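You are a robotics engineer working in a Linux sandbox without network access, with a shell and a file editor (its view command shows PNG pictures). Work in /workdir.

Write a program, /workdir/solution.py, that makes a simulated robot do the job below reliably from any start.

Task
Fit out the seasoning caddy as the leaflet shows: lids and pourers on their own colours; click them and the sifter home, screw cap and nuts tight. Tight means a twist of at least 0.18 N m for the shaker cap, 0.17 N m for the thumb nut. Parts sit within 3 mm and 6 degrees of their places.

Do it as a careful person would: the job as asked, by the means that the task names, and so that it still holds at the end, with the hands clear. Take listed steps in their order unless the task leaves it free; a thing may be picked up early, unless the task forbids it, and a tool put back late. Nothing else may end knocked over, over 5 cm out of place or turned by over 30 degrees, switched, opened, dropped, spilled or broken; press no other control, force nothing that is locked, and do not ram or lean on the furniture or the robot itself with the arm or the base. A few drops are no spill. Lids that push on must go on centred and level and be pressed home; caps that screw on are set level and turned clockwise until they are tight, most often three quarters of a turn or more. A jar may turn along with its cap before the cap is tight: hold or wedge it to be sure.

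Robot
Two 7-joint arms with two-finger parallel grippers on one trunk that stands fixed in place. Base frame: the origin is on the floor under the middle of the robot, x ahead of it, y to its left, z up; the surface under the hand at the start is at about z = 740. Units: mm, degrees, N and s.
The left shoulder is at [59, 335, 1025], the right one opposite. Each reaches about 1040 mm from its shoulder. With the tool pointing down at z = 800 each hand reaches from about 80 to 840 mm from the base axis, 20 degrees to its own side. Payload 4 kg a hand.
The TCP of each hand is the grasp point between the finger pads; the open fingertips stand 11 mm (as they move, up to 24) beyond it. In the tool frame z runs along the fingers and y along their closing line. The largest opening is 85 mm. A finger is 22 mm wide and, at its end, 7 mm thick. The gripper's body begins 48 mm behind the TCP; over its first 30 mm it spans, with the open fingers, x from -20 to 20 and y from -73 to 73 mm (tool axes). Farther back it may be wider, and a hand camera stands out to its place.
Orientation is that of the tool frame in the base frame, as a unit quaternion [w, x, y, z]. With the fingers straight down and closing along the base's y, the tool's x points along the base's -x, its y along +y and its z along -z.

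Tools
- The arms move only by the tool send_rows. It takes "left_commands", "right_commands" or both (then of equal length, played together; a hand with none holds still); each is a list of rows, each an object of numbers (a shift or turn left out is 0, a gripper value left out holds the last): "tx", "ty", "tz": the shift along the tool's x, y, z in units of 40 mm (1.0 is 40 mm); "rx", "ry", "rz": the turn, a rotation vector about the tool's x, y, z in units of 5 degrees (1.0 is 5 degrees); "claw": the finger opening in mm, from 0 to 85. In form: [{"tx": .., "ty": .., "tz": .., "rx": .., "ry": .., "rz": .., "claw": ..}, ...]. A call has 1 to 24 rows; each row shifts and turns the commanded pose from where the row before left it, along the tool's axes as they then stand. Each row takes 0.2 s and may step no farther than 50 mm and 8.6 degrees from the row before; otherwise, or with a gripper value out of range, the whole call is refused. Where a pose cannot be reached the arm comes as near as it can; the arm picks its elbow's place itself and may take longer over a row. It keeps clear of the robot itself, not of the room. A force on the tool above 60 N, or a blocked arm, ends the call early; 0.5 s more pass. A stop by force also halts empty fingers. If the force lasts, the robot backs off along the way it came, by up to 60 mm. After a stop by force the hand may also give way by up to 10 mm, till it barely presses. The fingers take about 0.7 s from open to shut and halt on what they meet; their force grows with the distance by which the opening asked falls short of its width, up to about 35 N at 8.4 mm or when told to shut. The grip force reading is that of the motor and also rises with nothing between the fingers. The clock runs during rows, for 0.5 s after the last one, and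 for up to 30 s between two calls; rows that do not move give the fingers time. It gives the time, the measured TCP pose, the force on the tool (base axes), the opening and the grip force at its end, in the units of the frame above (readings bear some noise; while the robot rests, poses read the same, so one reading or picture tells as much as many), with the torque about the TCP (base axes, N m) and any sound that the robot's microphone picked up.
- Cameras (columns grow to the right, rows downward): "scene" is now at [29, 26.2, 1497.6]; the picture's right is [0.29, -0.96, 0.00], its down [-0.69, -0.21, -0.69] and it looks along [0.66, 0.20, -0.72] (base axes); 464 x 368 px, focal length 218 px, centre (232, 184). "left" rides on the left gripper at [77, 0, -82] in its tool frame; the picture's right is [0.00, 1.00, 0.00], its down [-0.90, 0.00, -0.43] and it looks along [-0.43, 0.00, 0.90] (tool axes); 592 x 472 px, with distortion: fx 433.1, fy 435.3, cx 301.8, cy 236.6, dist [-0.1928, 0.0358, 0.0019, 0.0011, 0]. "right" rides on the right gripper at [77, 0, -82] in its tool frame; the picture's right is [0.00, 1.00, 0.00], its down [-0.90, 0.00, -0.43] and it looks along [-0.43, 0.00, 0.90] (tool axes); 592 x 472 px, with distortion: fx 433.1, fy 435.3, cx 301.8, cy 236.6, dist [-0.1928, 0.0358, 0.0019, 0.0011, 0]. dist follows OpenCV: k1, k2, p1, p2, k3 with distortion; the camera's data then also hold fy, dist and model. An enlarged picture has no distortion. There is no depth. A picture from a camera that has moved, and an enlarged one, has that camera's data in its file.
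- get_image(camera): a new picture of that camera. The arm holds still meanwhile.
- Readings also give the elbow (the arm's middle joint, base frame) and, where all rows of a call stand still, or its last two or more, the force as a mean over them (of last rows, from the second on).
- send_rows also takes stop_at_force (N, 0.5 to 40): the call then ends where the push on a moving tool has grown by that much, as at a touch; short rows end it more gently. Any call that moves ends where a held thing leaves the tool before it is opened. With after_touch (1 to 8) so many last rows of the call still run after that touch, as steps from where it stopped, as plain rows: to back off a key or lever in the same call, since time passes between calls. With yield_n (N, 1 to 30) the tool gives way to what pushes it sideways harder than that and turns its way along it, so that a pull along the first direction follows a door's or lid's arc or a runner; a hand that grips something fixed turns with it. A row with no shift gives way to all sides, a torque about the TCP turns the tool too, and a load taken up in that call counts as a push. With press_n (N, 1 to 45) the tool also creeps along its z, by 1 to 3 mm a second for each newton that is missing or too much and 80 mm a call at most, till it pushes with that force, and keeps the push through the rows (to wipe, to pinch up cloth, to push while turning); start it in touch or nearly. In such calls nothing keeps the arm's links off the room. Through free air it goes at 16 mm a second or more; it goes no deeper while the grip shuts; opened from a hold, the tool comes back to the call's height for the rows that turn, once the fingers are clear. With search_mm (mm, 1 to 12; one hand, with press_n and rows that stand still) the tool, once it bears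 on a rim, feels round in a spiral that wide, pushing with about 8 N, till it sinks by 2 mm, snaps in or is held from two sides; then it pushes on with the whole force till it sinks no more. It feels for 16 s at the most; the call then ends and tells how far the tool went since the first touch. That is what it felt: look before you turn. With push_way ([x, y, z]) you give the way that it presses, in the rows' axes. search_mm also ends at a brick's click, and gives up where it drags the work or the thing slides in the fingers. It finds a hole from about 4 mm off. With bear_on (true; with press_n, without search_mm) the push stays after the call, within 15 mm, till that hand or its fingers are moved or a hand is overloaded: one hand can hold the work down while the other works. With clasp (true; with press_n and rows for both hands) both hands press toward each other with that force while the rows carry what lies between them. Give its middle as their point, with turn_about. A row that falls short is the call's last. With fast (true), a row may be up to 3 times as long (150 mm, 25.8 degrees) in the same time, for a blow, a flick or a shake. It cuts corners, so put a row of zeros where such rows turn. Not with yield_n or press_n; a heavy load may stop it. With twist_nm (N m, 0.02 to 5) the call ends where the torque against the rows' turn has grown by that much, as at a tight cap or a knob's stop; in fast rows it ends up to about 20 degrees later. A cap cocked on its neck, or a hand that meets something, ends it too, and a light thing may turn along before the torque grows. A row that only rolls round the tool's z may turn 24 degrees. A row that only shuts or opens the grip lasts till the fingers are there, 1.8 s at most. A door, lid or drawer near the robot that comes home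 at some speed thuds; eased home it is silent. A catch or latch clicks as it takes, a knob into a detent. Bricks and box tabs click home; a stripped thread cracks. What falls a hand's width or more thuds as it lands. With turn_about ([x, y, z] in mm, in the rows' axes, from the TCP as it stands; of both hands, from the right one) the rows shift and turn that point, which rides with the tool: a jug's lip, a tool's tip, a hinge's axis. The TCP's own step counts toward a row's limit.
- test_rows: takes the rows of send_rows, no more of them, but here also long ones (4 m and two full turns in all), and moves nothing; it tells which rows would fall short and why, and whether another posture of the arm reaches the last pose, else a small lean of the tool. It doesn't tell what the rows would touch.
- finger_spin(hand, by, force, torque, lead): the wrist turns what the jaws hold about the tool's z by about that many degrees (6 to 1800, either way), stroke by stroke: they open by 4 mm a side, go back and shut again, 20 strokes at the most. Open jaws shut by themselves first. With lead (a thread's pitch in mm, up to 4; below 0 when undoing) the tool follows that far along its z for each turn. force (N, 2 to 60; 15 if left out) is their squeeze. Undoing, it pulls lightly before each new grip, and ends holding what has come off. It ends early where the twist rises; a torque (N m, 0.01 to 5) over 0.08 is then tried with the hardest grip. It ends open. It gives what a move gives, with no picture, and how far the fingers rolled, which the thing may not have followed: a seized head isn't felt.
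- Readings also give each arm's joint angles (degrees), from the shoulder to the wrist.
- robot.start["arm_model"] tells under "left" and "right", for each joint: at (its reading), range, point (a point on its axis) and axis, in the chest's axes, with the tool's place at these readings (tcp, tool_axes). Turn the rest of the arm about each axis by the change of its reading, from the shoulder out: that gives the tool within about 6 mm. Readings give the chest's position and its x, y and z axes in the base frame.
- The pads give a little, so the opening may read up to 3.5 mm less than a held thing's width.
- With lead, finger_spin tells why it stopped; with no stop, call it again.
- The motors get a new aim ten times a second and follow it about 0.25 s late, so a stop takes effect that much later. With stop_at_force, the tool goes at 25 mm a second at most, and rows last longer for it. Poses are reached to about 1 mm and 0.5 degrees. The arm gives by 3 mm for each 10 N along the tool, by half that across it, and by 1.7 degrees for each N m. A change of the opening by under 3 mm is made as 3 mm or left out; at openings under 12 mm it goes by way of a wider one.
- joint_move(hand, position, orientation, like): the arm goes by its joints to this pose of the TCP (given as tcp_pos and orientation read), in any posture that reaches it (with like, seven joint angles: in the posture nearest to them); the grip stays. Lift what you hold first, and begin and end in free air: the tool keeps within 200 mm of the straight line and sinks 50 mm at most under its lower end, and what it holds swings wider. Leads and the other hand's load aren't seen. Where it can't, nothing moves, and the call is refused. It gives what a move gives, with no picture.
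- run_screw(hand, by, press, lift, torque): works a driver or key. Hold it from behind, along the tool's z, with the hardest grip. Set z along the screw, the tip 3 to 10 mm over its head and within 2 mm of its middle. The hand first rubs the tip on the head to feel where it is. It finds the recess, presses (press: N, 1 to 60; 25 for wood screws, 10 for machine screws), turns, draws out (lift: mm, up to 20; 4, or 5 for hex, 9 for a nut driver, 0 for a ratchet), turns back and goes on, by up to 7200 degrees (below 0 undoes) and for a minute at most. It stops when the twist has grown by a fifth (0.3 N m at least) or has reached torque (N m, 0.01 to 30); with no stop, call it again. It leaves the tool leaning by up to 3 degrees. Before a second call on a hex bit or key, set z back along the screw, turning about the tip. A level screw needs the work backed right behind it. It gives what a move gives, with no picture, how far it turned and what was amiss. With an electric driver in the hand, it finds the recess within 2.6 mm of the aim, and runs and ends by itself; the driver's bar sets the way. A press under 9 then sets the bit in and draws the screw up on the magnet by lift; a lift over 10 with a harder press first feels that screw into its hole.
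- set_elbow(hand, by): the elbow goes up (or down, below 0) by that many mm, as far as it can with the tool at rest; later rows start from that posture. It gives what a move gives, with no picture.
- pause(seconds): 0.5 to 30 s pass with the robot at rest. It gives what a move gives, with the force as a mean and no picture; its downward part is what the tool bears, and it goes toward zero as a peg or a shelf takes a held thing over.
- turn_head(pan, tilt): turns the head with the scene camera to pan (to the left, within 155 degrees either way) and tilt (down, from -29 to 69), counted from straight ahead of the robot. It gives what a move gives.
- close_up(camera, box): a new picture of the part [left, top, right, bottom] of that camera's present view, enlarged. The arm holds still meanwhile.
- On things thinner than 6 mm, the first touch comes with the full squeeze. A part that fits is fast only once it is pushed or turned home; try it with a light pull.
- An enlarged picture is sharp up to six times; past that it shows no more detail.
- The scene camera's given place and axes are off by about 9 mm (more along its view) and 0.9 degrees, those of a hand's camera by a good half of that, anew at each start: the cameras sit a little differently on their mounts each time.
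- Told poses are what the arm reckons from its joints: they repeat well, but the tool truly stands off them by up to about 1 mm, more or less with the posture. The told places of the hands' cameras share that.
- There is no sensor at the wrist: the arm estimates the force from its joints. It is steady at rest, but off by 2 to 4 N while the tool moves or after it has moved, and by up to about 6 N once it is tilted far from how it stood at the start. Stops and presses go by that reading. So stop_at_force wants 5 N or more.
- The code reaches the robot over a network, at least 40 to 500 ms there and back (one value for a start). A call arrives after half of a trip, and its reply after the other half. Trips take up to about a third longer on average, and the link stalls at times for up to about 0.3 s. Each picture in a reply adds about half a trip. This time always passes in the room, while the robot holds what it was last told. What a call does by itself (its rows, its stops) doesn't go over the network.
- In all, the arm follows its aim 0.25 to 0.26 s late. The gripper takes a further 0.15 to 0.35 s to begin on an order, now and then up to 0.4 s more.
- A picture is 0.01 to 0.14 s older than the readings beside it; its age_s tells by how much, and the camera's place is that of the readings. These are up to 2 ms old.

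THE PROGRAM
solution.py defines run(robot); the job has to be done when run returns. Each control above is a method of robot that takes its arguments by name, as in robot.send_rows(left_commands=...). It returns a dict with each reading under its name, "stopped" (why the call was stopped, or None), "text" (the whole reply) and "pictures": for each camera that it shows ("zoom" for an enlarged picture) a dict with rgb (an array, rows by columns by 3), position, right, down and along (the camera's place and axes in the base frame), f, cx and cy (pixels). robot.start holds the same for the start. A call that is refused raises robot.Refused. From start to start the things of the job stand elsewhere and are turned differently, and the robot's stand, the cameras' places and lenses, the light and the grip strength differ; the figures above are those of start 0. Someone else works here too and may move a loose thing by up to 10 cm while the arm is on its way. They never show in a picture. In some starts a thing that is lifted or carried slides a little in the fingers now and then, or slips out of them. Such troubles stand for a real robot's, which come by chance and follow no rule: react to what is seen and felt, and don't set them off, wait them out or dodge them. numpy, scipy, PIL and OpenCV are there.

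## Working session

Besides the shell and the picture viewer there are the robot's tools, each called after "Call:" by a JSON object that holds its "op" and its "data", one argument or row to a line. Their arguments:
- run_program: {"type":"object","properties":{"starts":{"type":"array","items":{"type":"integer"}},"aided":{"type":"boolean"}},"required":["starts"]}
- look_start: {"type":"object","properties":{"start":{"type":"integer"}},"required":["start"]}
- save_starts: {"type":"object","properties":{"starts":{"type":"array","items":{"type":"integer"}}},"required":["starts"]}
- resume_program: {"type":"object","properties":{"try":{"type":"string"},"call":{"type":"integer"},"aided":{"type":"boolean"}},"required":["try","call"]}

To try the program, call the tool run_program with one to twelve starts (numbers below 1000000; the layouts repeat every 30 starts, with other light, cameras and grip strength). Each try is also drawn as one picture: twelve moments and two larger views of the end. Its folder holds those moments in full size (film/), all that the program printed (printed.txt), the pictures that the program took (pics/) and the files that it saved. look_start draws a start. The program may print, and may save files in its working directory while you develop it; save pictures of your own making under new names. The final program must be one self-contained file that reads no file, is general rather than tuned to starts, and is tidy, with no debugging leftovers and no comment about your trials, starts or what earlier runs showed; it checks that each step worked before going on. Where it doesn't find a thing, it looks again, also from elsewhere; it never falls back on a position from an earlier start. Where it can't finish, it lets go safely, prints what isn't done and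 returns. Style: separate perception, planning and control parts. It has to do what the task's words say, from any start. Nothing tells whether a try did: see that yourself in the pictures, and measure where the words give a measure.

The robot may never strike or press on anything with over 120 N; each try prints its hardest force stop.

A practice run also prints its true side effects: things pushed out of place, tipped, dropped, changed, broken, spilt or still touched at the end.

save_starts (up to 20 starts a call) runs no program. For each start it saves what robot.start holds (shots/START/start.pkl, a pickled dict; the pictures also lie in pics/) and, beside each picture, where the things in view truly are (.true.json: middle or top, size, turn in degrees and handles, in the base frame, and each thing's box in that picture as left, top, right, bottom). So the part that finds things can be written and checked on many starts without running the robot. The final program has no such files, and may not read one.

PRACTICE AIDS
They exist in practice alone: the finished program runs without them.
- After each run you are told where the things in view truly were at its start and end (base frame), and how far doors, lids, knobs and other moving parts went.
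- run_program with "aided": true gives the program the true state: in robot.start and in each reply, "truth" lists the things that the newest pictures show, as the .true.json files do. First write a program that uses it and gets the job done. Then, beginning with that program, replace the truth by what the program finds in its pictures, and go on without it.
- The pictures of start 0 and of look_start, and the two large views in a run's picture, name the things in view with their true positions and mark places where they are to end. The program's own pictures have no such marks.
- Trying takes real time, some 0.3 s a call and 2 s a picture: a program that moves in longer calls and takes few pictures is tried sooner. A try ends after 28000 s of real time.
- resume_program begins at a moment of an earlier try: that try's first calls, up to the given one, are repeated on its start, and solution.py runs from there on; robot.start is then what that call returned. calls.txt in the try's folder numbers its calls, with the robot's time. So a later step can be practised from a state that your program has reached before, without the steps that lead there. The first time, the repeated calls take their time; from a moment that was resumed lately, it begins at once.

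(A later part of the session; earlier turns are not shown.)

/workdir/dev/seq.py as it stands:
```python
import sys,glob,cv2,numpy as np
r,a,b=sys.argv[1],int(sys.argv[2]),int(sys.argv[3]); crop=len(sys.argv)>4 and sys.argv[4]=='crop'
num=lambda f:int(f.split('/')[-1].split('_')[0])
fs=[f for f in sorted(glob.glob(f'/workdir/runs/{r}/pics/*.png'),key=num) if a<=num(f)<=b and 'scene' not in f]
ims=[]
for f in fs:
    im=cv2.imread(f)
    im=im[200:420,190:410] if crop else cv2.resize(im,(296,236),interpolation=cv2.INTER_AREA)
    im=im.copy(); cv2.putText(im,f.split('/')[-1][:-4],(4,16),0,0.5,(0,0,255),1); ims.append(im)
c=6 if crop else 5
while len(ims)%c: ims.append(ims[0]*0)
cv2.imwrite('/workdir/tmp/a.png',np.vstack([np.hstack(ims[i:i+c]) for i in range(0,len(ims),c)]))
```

View /workdir/tmp/ends46.png

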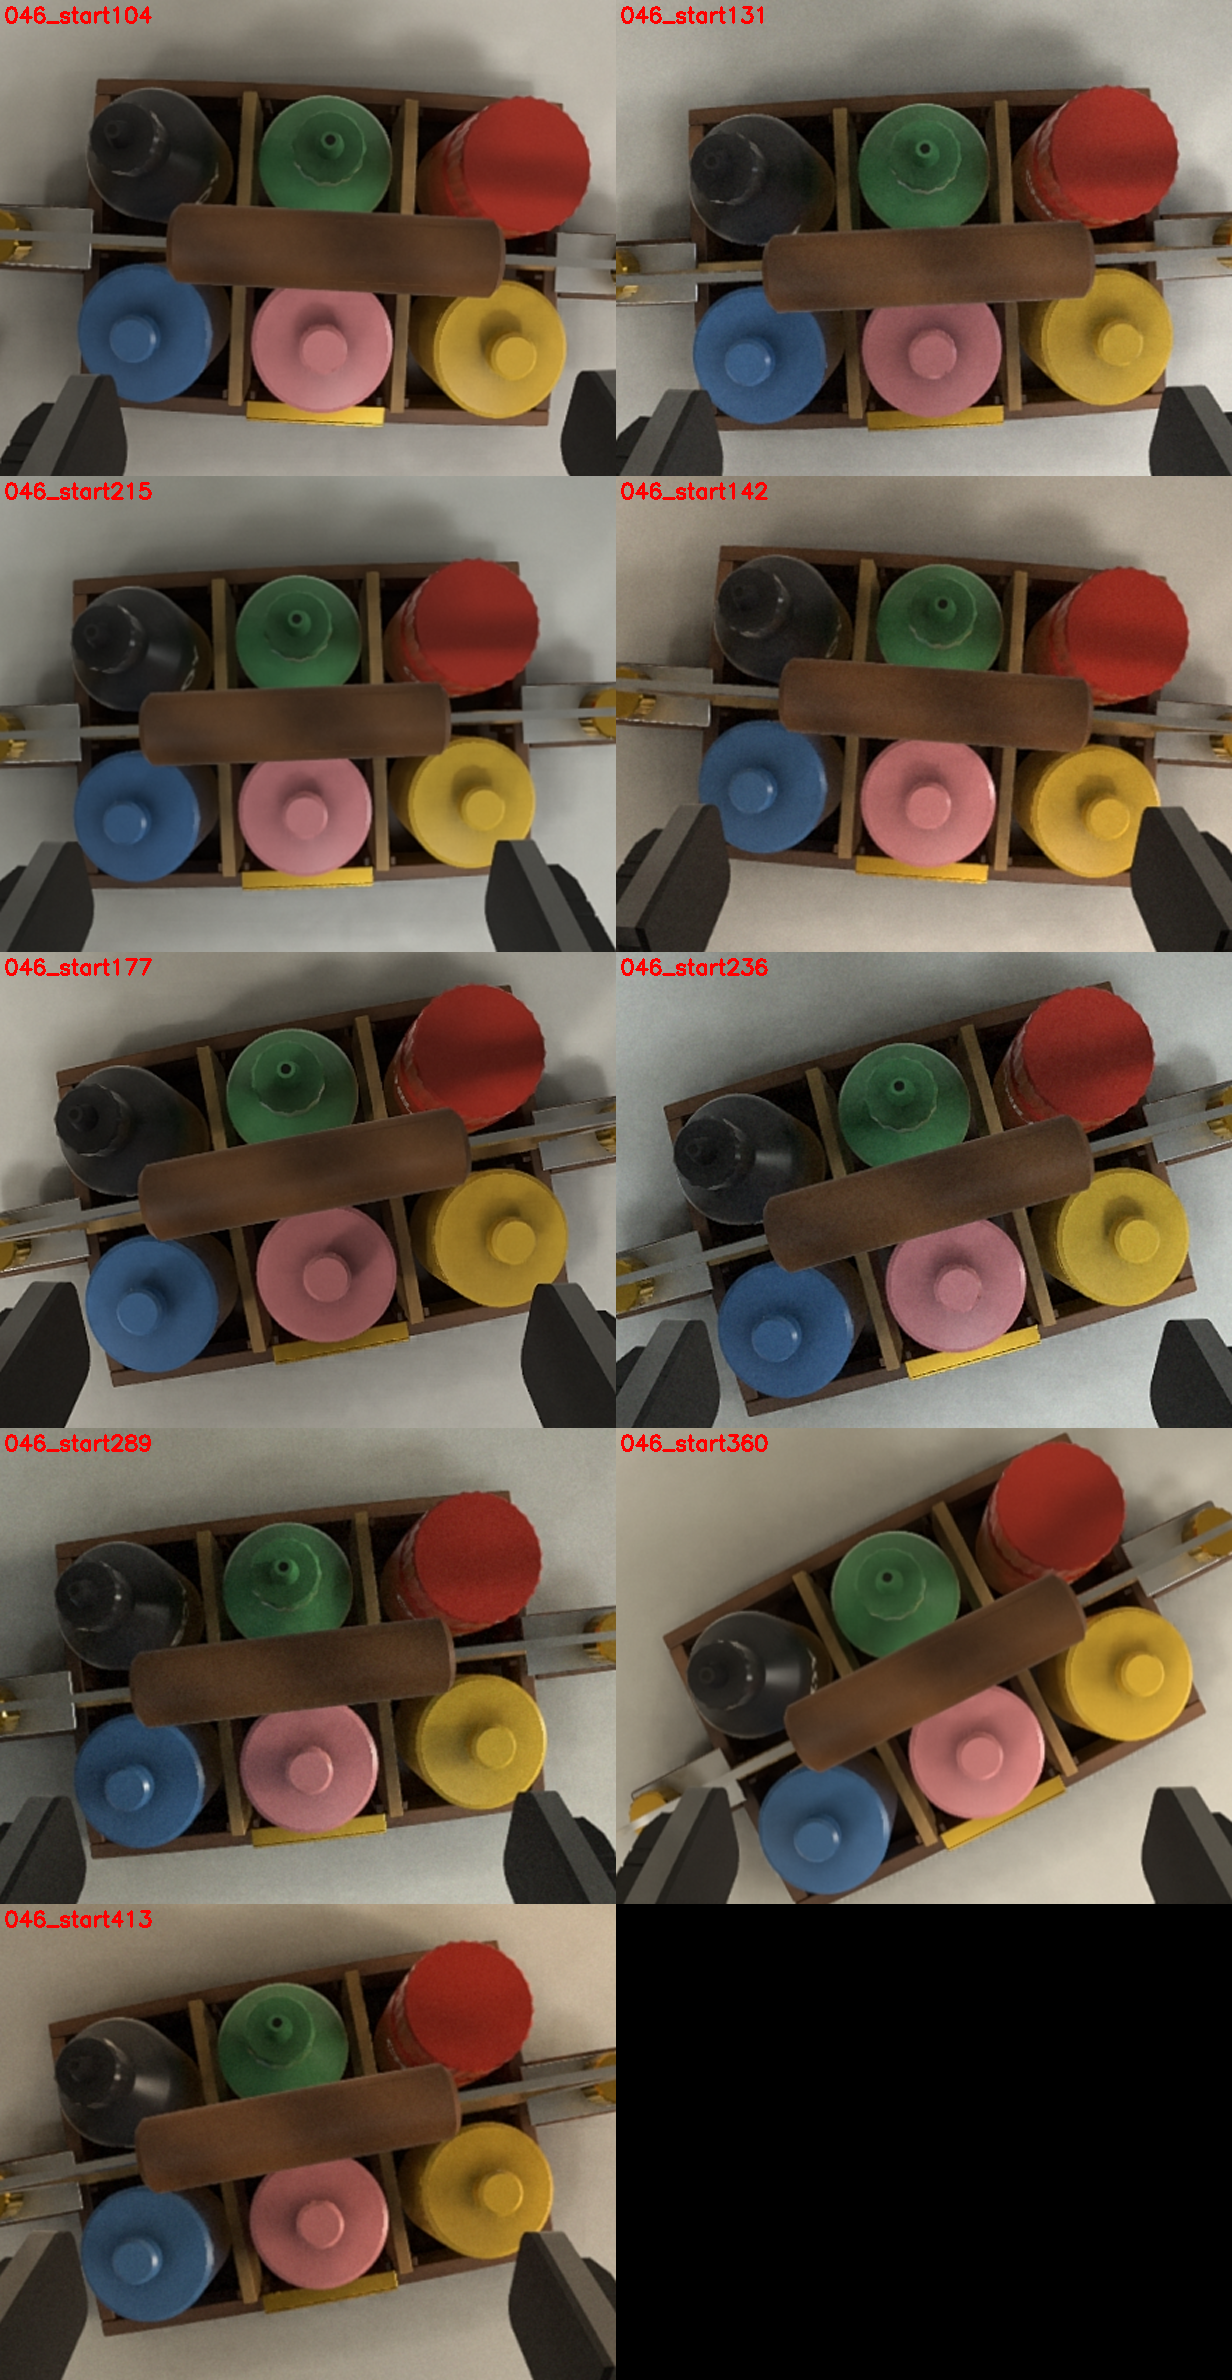

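```bash
cd /workdir && cat > /tmp/m46.py <<'E'
import numpy as np
R={
104:((578,208,-107),[(565,287),(545,218),(524,148),(636,268),(615,199),(593,128)],(579,208),(590,243),(569,173),(580,207)),
131:((611,219,-99),[(588,294),(577,224),(566,153),(660,284),(649,213),(638,142)],(612,218),(618,254),(606,183),(611,219)),
215:((588,224,-100),[(565,301),(553,229),(541,159),(637,289),(625,217),(614,147)],(589,224),(595,260),(583,189),(589,224)),
142:((577,203,-108),[(565,281),(543,213),(521,145),(635,259),(612,191),(590,121)],(578,202),(589,237),(566,168),(578,202)),
177:((606,216,-92),[(573,290),(571,217),(570,145),(646,289),(644,215),(642,143)],(607,216),(609,252),(607,180),(608,216)),
236:((573,226,-86),[(533,295),(538,222),(542,152),(606,301),(611,229),(615,157)],(574,226),(572,262),(577,190),(575,227)),
289:((577,211,-97),[(551,287),(541,216),(532,144),(625,279),(614,207),(604,134)],(578,211),(583,247),(574,176),(579,212)),
360:((563,223,-76),[(510,283),(529,213),(546,143),(581,301),(600,232),(617,161)],(564,223),(555,258),(573,188),(565,223)),
413:((614,213,-92),[(580,286),(579,213),(575,142),(653,283),(651,212),(647,139)],(614,213),(616,249),(613,177),(614,213)),
}
cells=np.array([(-72,-36.5),(0,-36.5),(72,-36.5),(-72,36.5),(0,36.5),(72,36.5)])
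for s,(t,j,ld,s1,s2,h) in R.items():
    a=np.radians(t[2]); M=np.array([[np.cos(a),np.sin(a)],[-np.sin(a),np.cos(a)]])
    # the long divider marks the middle of the cells
    for name,o in (('tray',np.array(t[:2])),('div',np.array(ld))):
        d=(np.array(j)-o)@M.T-cells
        print(s,name,np.round(np.hypot(*d.T),1),'handle',round(float(np.hypot(*(np.array(h)-o))),1))
E
python3 /tmp/m46.py; ls runs/046_start318/pics | awk -F_ '$1>=215 && $1<=262' | tr '\n' ' '; sed -n 215,256p runs/046_start318/calls.txt | tr '\n' ';'; python3 dev/seq.py 046_start318 205 262; cp tmp/a.png tmp/s318.png; ls runs/046_start318/film
```

```text
104 tray [1.  2.  2.7 2.7 2.7 1.2] handle 2.2
104 div [0.5 1.1 2.1 2.1 2.  0.5] handle 1.4
131 tray [2.6 2.2 2.4 1.7 2.  2.2] handle 0.0
131 div [1.1 1.1 1.4 0.9 1.2 1.5] handle 1.4
215 tray [0.5 1.6 1.5 0.7 1.2 2.6] handle 1.0
215 div [0.6 1.3 0.6 0.6 0.7 1.6] handle 0.0
142 tray [1.8 1.5 1.3 1.6 0.8 2.3] handle 1.4
142 div [0.9 0.4 0.2 0.2 0.8 1.3] handle 0.0
177 tray [1.2 1.5 3.  2.5 1.5 2. ] handle 2.0
177 div [0.8 0.6 2.  2.3 0.6 1.1] handle 1.0
236 tray [1.5 2.  0.5 1.7 1.7 0.6] handle 2.2
236 div [0.5 1.5 0.7 0.9 0.7 0.5] handle 1.4
289 tray [1.5 0.6 0.  3.2 0.9 1.2] handle 2.2
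289 div [0.5 0.9 1.  2.2 0.5 1.8] handle 1.4
360 tray [1.  1.8 1.6 0.7 1.6 1.5] handle 2.0
360 div [1.6 1.2 1.3 1.2 0.6 1. ] handle 1.0
413 tray [0.2 2.  0.3 0.7 0.6 1.2] handle 0.0
413 div [0.2 2.  0.3 0.7 0.6 1.2] handle 0.0
223_right.json 223_right.png 225_right.json 225_right.png 230_left.json 230_left.png 234_left.json 234_left.png 237_left.json 237_left.png 240_left.json 240_left.png 243_left.json 243_left.png 246_left.json 246_left.png 252_right.json 252_right.png 256_right.json 256_right.png 260_right.json 260_right.png 215 426.0 s get_image;216 427.2 s send_rows;217 429.5 s send_rows;218 431.1 s send_rows;219 431.2 s get_image;220 432.6 s send_rows;221 434.3 s send_rows;222 437.1 s send_rows;223 437.1 s get_image;224 438.6 s send_rows;225 440.3 s send_rows;226 442.9 s send_rows;227 444.6 s send_rows;228 445.7 s send_rows;229 447.1 s send_rows;230 448.2 s send_rows;231 448.2 s get_image;232 451.9 s send_rows;233 451.9 s get_image;234 452.9 s send_rows;235 455.3 s send_rows;236 457.1 s send_rows;237 457.2 s get_image;238 458.6 s send_rows;239 459.9 s send_rows;240 463.8 s send_rows;241 464.6 s send_rows;242 468.4 s send_rows;243 471.0 s send_rows;244 471.7 s send_rows;245 471.8 s get_image;246 472.7 s send_rows;247 473.9 s send_rows;248 473.9 s get_image;249 478.3 s send_rows;250 479.0 s send_rows;251 479.1 s get_image;252 480.0 s send_rows;253 483.6 s send_rows;254 483.6 s get_image;255 484.4 s send_rows;256 485.9 s send_rows;00_0s.png
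01_24s.png
02_60s.png
03_107s.png
04_159s.png
05_200s.png
06_286s.png
07_354s.png
08_490s.png
09_605s.png
10_785s.png
11_853s.png
```

View /workdir/tmp/s318.png

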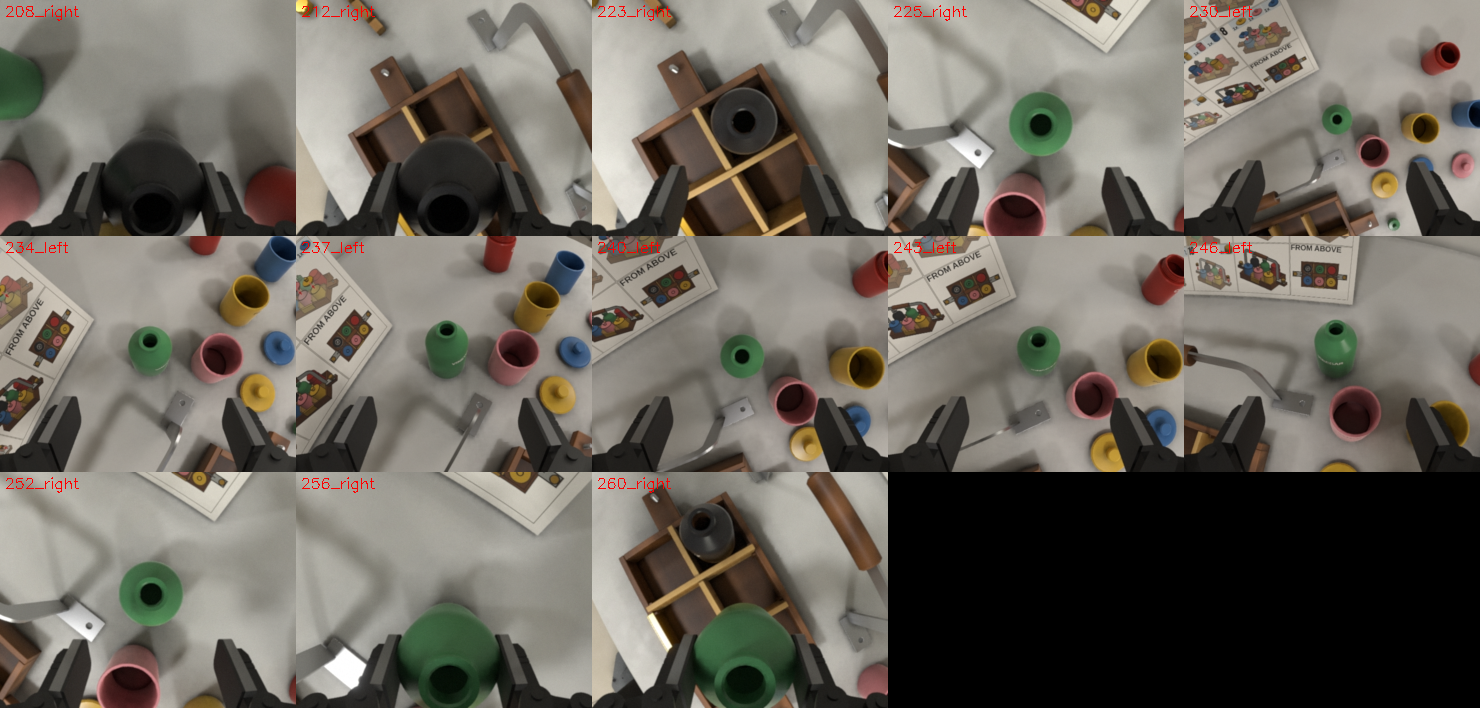

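```bash
cd /workdir && python3 dev/seq.py 046_start318 262 320; cp tmp/a.png tmp/s318.png; ls runs/046_start318/pics/*.png | sed 's/.*\///' | awk -F_ '$1>=262 && $1<=330' | tr '\n' ' '; sed -n 236,260p runs/046_start318/calls.txt | tr '\n' ';'
```

```text
269_right.png 271_right.png 275_right.png 284_left.png 287_left.png 290_left.png 293_left.png 296_left.png 300_left.png 303_left.png 308_right.png 313_left.png 316_left.png 321_right.png 323_right.png 328_left.png 330_left.png 236 457.1 s send_rows;237 457.2 s get_image;238 458.6 s send_rows;239 459.9 s send_rows;240 463.8 s send_rows;241 464.6 s send_rows;242 468.4 s send_rows;243 471.0 s send_rows;244 471.7 s send_rows;245 471.8 s get_image;246 472.7 s send_rows;247 473.9 s send_rows;248 473.9 s get_image;249 478.3 s send_rows;250 479.0 s send_rows;251 479.1 s get_image;252 480.0 s send_rows;253 483.6 s send_rows;254 483.6 s get_image;255 484.4 s send_rows;256 485.9 s send_rows;257 486.0 s get_image;258 489.6 s send_rows;259 490.4 s send_rows;260 490.4 s get_image;
```

View /workdir/tmp/s318.png

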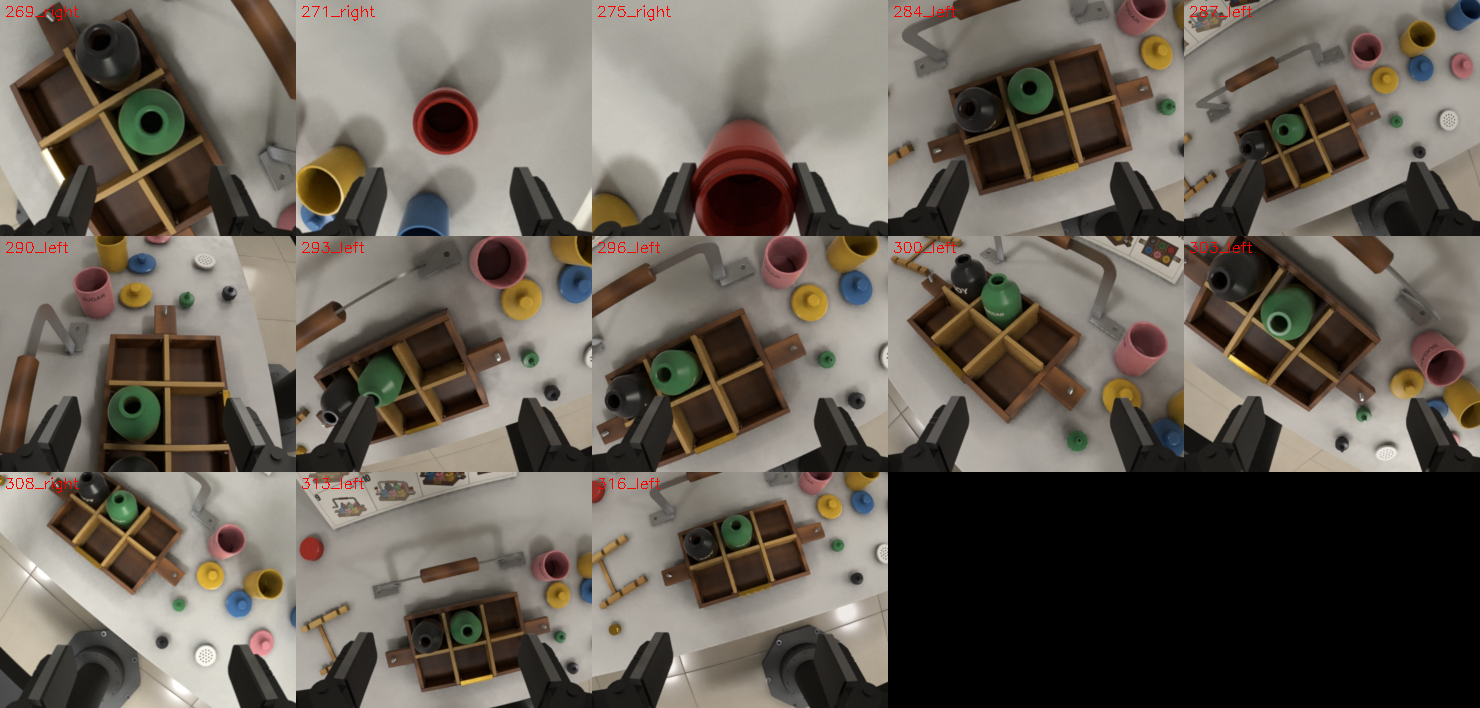

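View /workdir/runs/046_start318/film/08_490s.png

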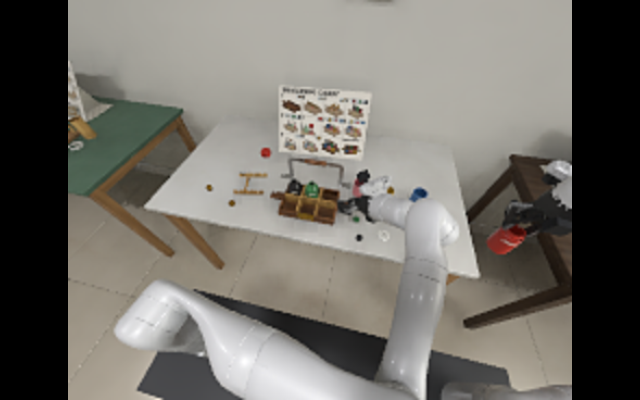

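```bash
cd /workdir && grep -n "has left the fingers" -B22 -A8 src/*.py | cut -c1-150 | head -150; sed -n 210,240p runs/046_start318/calls.txt | tr '\n' ';'
```

```text
src/e_ctrl.py-64-        return float(self.read('opening'))
src/e_ctrl.py-65-
src/e_ctrl.py-66-    @property
src/e_ctrl.py-67-    def is_flipped(self):
src/e_ctrl.py-68-        """Whether the wrist has flipped over, which leaves its joints little room."""
src/e_ctrl.py-69-        return self.read('joint angles')[5] < 0 and wrist_pitch(self.side, self.pose) > 20
src/e_ctrl.py-70-
src/e_ctrl.py-71-    @property
src/e_ctrl.py-72-    def is_wound_up(self):
src/e_ctrl.py-73-        """Whether the arm's first joint has swung round toward its stop."""
src/e_ctrl.py-74-        return abs(self.read('joint angles')[0]) > 110
src/e_ctrl.py-75-
src/e_ctrl.py-76-    def is_at(self, pose, within):
src/e_ctrl.py-77-        """Whether the hand is so many mm, and half as many degrees, from a pose at most."""
src/e_ctrl.py-78-        miss = inverse(pose) @ self.pose
src/e_ctrl.py-79-        return max(np.linalg.norm(miss[:3, 3]), 2 * np.linalg.norm(rotation_vector(miss[:3, :3]))) < within
src/e_ctrl.py-80-
src/e_ctrl.py-81-    def holds(self, grasp):
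src/e_ctrl.py-82-        return grasp.width - grasp.give < self.opening < grasp.width + 2.5
src/e_ctrl.py-83-
src/e_ctrl.py-84-    def check_load(self):
src/e_ctrl.py-85-        if not self.holds(self.grasp):
src/e_ctrl.py:86:            raise Trouble(f'the {self.load.name} has left the fingers')
src/e_ctrl.py-87-
src/e_ctrl.py-88-    def take_on(self, thing, grasp, grip, origin):
src/e_ctrl.py-89-        self.load, self.grasp, self.grip, self.origin = thing, grasp, grip, origin
src/e_ctrl.py-90-
src/e_ctrl.py-91-    def bodies(self, opening):
src/e_ctrl.py-92-        """The hand and its load, each as boxes and their pose in the tool frame."""
src/e_ctrl.py-93-        load = [(bounds(self.load.model)[None], self.grip)] if self.load else []
src/e_ctrl.py-94-        return [(gripper_model(opening), np.eye(4)), *load]
210 406.2 s get_image;211 417.3 s send_rows;212 420.7 s send_rows;213 424.5 s send_rows;214 426.0 s send_rows;215 426.0 s get_image;216 427.2 s send_rows;217 429.5 s send_rows;218 431.1 s send_rows;219 431.2 s get_image;220 432.6 s send_rows;221 434.3 s send_rows;222 437.1 s send_rows;223 437.1 s get_image;224 438.6 s send_rows;225 440.3 s send_rows;226 442.9 s send_rows;227 444.6 s send_rows;228 445.7 s send_rows;229 447.1 s send_rows;230 448.2 s send_rows;231 448.2 s get_image;232 451.9 s send_rows;233 451.9 s get_image;234 452.9 s send_rows;235 455.3 s send_rows;236 457.1 s send_rows;237 457.2 s get_image;238 458.6 s send_rows;239 459.9 s send_rows;240 463.8 s send_rows;
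```

```bash
cd /workdir && cat src/e_ctrl.py
```

```text
# ====================================================================== control

class Trouble(Exception):
    """A step didn't go as planned."""


def rows_along(poses):
    """The rows that lead from the first of the poses through the others.

    The robot takes a row's shift to the nearest 0.1 mm, so each row makes up for what the last one lost.
    """
    rows, reached = [], poses[0]
    for pose in poses[1:]:
        step = inverse(reached) @ pose
        six = np.hstack([step[:3, 3].round(1), rotation_vector(step[:3, :3]).round(2)])
        rows.append(dict(zip(('tx', 'ty', 'tz', 'rx', 'ry', 'rz'), map(float, six / (40, 40, 40, 5, 5, 5)))))
        reached = reached @ offset(six)
    return rows


class Link:
    """Passes calls to the robot, and keeps its latest readings and the sounds that it has heard."""

    def __init__(self, robot):
        self.robot, self.readings, self.sounds = robot, dict(robot.start), []

    @property
    def time(self):
        return float(self.readings['t'])

    def call(self, control, **arguments):
        try:
            reply = getattr(self.robot, control)(**arguments)
        except self.robot.Refused as refusal:
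            raise Trouble(f'the robot refused a call: {refusal}') from refusal
        self.readings.update(reply)
        for row in reply['text'].splitlines():
            if row.startswith('heard'):
                self.sounds += re.findall('snap|pop|crack|thud', row)
        return reply


class Hand:
    """One arm with its gripper and camera. It keeps track of the pose that the arm was last sent to."""

    def __init__(self, link, side):
        self.link, self.side = link, side
        self.aim, self.aim_is_sure = self.pose, True
        self.mount = np.zeros(6)           # how the camera really sits, against CAMERA
        self.camera_shift = np.zeros(3)    # what its given place adds to the arm's readings
        self.load = None                   # the thing in the fingers
        self.grasp = self.grip = None      # how it was taken, and its pose in the tool frame as best known
        self.origin = None                 # a pose that it can be put back in

    def read(self, name):
        return np.array(self.link.readings[f'{self.side}_{name}'], float)

    @property
    def pose(self):
        return frame(self.read('tcp_pos'), Rotation.from_quat(np.roll(self.read('orientation'), -1)).as_matrix())

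    @property
    def opening(self):
        return float(self.read('opening'))

    @property
    def is_flipped(self):
        """Whether the wrist has flipped over, which leaves its joints little room."""
        return self.read('joint angles')[5] < 0 and wrist_pitch(self.side, self.pose) > 20

    @property
    def is_wound_up(self):
        """Whether the arm's first joint has swung round toward its stop."""
        return abs(self.read('joint angles')[0]) > 110

    def is_at(self, pose, within):
        """Whether the hand is so many mm, and half as many degrees, from a pose at most."""
        miss = inverse(pose) @ self.pose
        return max(np.linalg.norm(miss[:3, 3]), 2 * np.linalg.norm(rotation_vector(miss[:3, :3]))) < within

    def holds(self, grasp):
        return grasp.width - grasp.give < self.opening < grasp.width + 2.5

    def check_load(self):
        if not self.holds(self.grasp):
            raise Trouble(f'the {self.load.name} has left the fingers')

    def take_on(self, thing, grasp, grip, origin):
        self.load, self.grasp, self.grip, self.origin = thing, grasp, grip, origin

    def bodies(self, opening):
        """The hand and its load, each as boxes and their pose in the tool frame."""
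        load = [(bounds(self.load.model)[None], self.grip)] if self.load else []
        return [(gripper_model(opening), np.eye(4)), *load]

    def can_follow(self, poses):
        """Asks the robot whether the arm would get through these poses."""
        way = path(self.side, [self.aim, *poses], 20)
        rows = rows_along([self.aim, *reversed(way[::-(len(way) // 24 + 1)])])
        try:
            return 'every row is in reach' in self.link.call('test_rows', **{f'{self.side}_commands': rows})['text']
        except Trouble:
            return False

    def send(self, rows, **options):
        """Plays rows, in as many calls as it takes. Returns why they were stopped, if they were."""
        for first in range(0, len(rows), 24):
            reply = self.link.call('send_rows', **{f'{self.side}_commands': rows[first:first + 24]}, **options)
            if reply['stopped'] or 'out of reach' in reply['text']:
                break
        return reply['stopped']

    def move(self, goal, step=40.0, turn_step=8.0, via=(), claw=None, touching=False, **options):
        """Goes to a pose, straight or through others. Returns why the move was stopped, if it was."""
        way = path(self.side, [self.aim, *via, goal], step, turn_step)
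        rows, goal = rows_along([self.aim, *way]), way[-1]
        if claw is not None:
            rows[0]['claw'] = float(claw)
        stopped = self.send(rows, **options)
        error = np.hstack([self.pose[:3, 3] - goal[:3, 3], rotation_vector(self.pose[:3, :3] @ goal[:3, :3].T)])
        if stopped:
            self.resync()
        elif touching:
            self.aim = goal
        else:
            error *= 0.3 if self.aim_is_sure and np.linalg.norm(error) < 2.5 else 1
            self.aim, self.aim_is_sure = frame(goal[:3, 3] + error[:3], rotation(error[3:]) @ goal[:3, :3]), True
        return stopped

    def resync(self):
        self.aim, self.aim_is_sure = self.pose, False

    def glide(self, goal, step=40.0, **options):
        """A move that nothing may stop."""
        self.complain(self.move(goal, step, **options))

    def complain(self, stopped):
        """Fingers that slip round a cap or nut stop a move as if they had lost a load; that does no harm."""
        if stopped and (self.load or 'left the tool' not in stopped):
            raise Trouble(f'the {self.side} hand was {stopped.split(";")[0]}')

    def go(self, goal, step=40.0, **options):
        """A move through free air, which has to arrive."""
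        for _ in range(2):
            self.glide(goal, step, **options)
            if self.is_at(goal, 2.5):
                return
        if not self.is_at(goal, 8):
            raise Trouble(f'the {self.side} hand fell short of its goal')

    def unfold(self, goal):
        """Rises clear of the things, and swings to a pose with the arm in its usual posture."""
        self.move(shifted(self.aim, Z * max(goal[2, 3] - self.aim[2, 3], 0)), 25)
        turn = np.roll(Rotation.from_matrix(goal[:3, :3]).as_quat(), 1)
        reply = self.link.call('joint_move', hand=self.side, position=goal[:3, 3].tolist(), orientation=turn.tolist(),
                               like=[0, 10, 0, 100, 0, 50, 0])
        self.resync()
        self.complain(reply['stopped'])

    def claw(self, opening):
        self.send([{'claw': float(np.clip(opening, 0, 85))}])

    def ratchet(self, axis, angle, shut, opened):
        """One clockwise stroke about the plumb line through `axis`: shut, turn, open and come back."""
        arc = [shifted(turned(self.aim, -Z * angle * k, axis), -Z * k) for k in np.linspace(0, 1, 6)]
        rows = rows_along([*arc, *arc[-2::-1]])
        stopped = self.send([{'claw': shut}, *rows[:5], {'claw': opened}, *rows[5:]])
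        if stopped:
            self.resync()
            self.complain(stopped)
            self.claw(opened)
            self.go(arc[0], 4)

    def wind_up(self, axis, angle, shut, opened, feeler):
        """A slow clockwise stroke and back, in which the fingers may slip. Returns the highest twist.

        feeler: the hand whose torque tells it. Single readings scatter, so neighbours are averaged.
        """
        start, readings = self.aim, []
        for claw, shares in ((shut, np.linspace(0.1, 1, 9)), (opened, np.linspace(0.8, 0, 5))):
            self.claw(claw)
            for share in shares:
                self.glide(turned(start, -Z * angle * share, axis), touching=True)
                readings.append(feeler.twist_about(axis) * (1 if feeler is self else -1))
            note('  force', self.read('grip_force'), np.array(readings[-len(shares):]))
        return np.convolve(readings[:9], (0.5, 0.5), 'valid').max() - np.mean(readings[9:])

    def pressing(self, touch, depth):
        """The pose to aim at for a push straight down: under load the arm gives way outward, too."""
        inward = unit((SHOULDER[self.side] - touch[:3, 3]) * (1, 1, 0))
        return shifted(touch, depth * (0.24 * inward - Z))

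    def twist_about(self, point):
        """The torque on this hand about the plumb line through a point, in N m."""
        return float((self.read('moment') + np.cross(self.read('tcp_pos') - point, self.read('force')) / 1000)[2])

    def look(self):
        picture = self.link.call('get_image', camera=self.side)['pictures'][self.side]
        return View(picture, shifted(tool_of(picture), -self.camera_shift), self.opening, self.mount)
```

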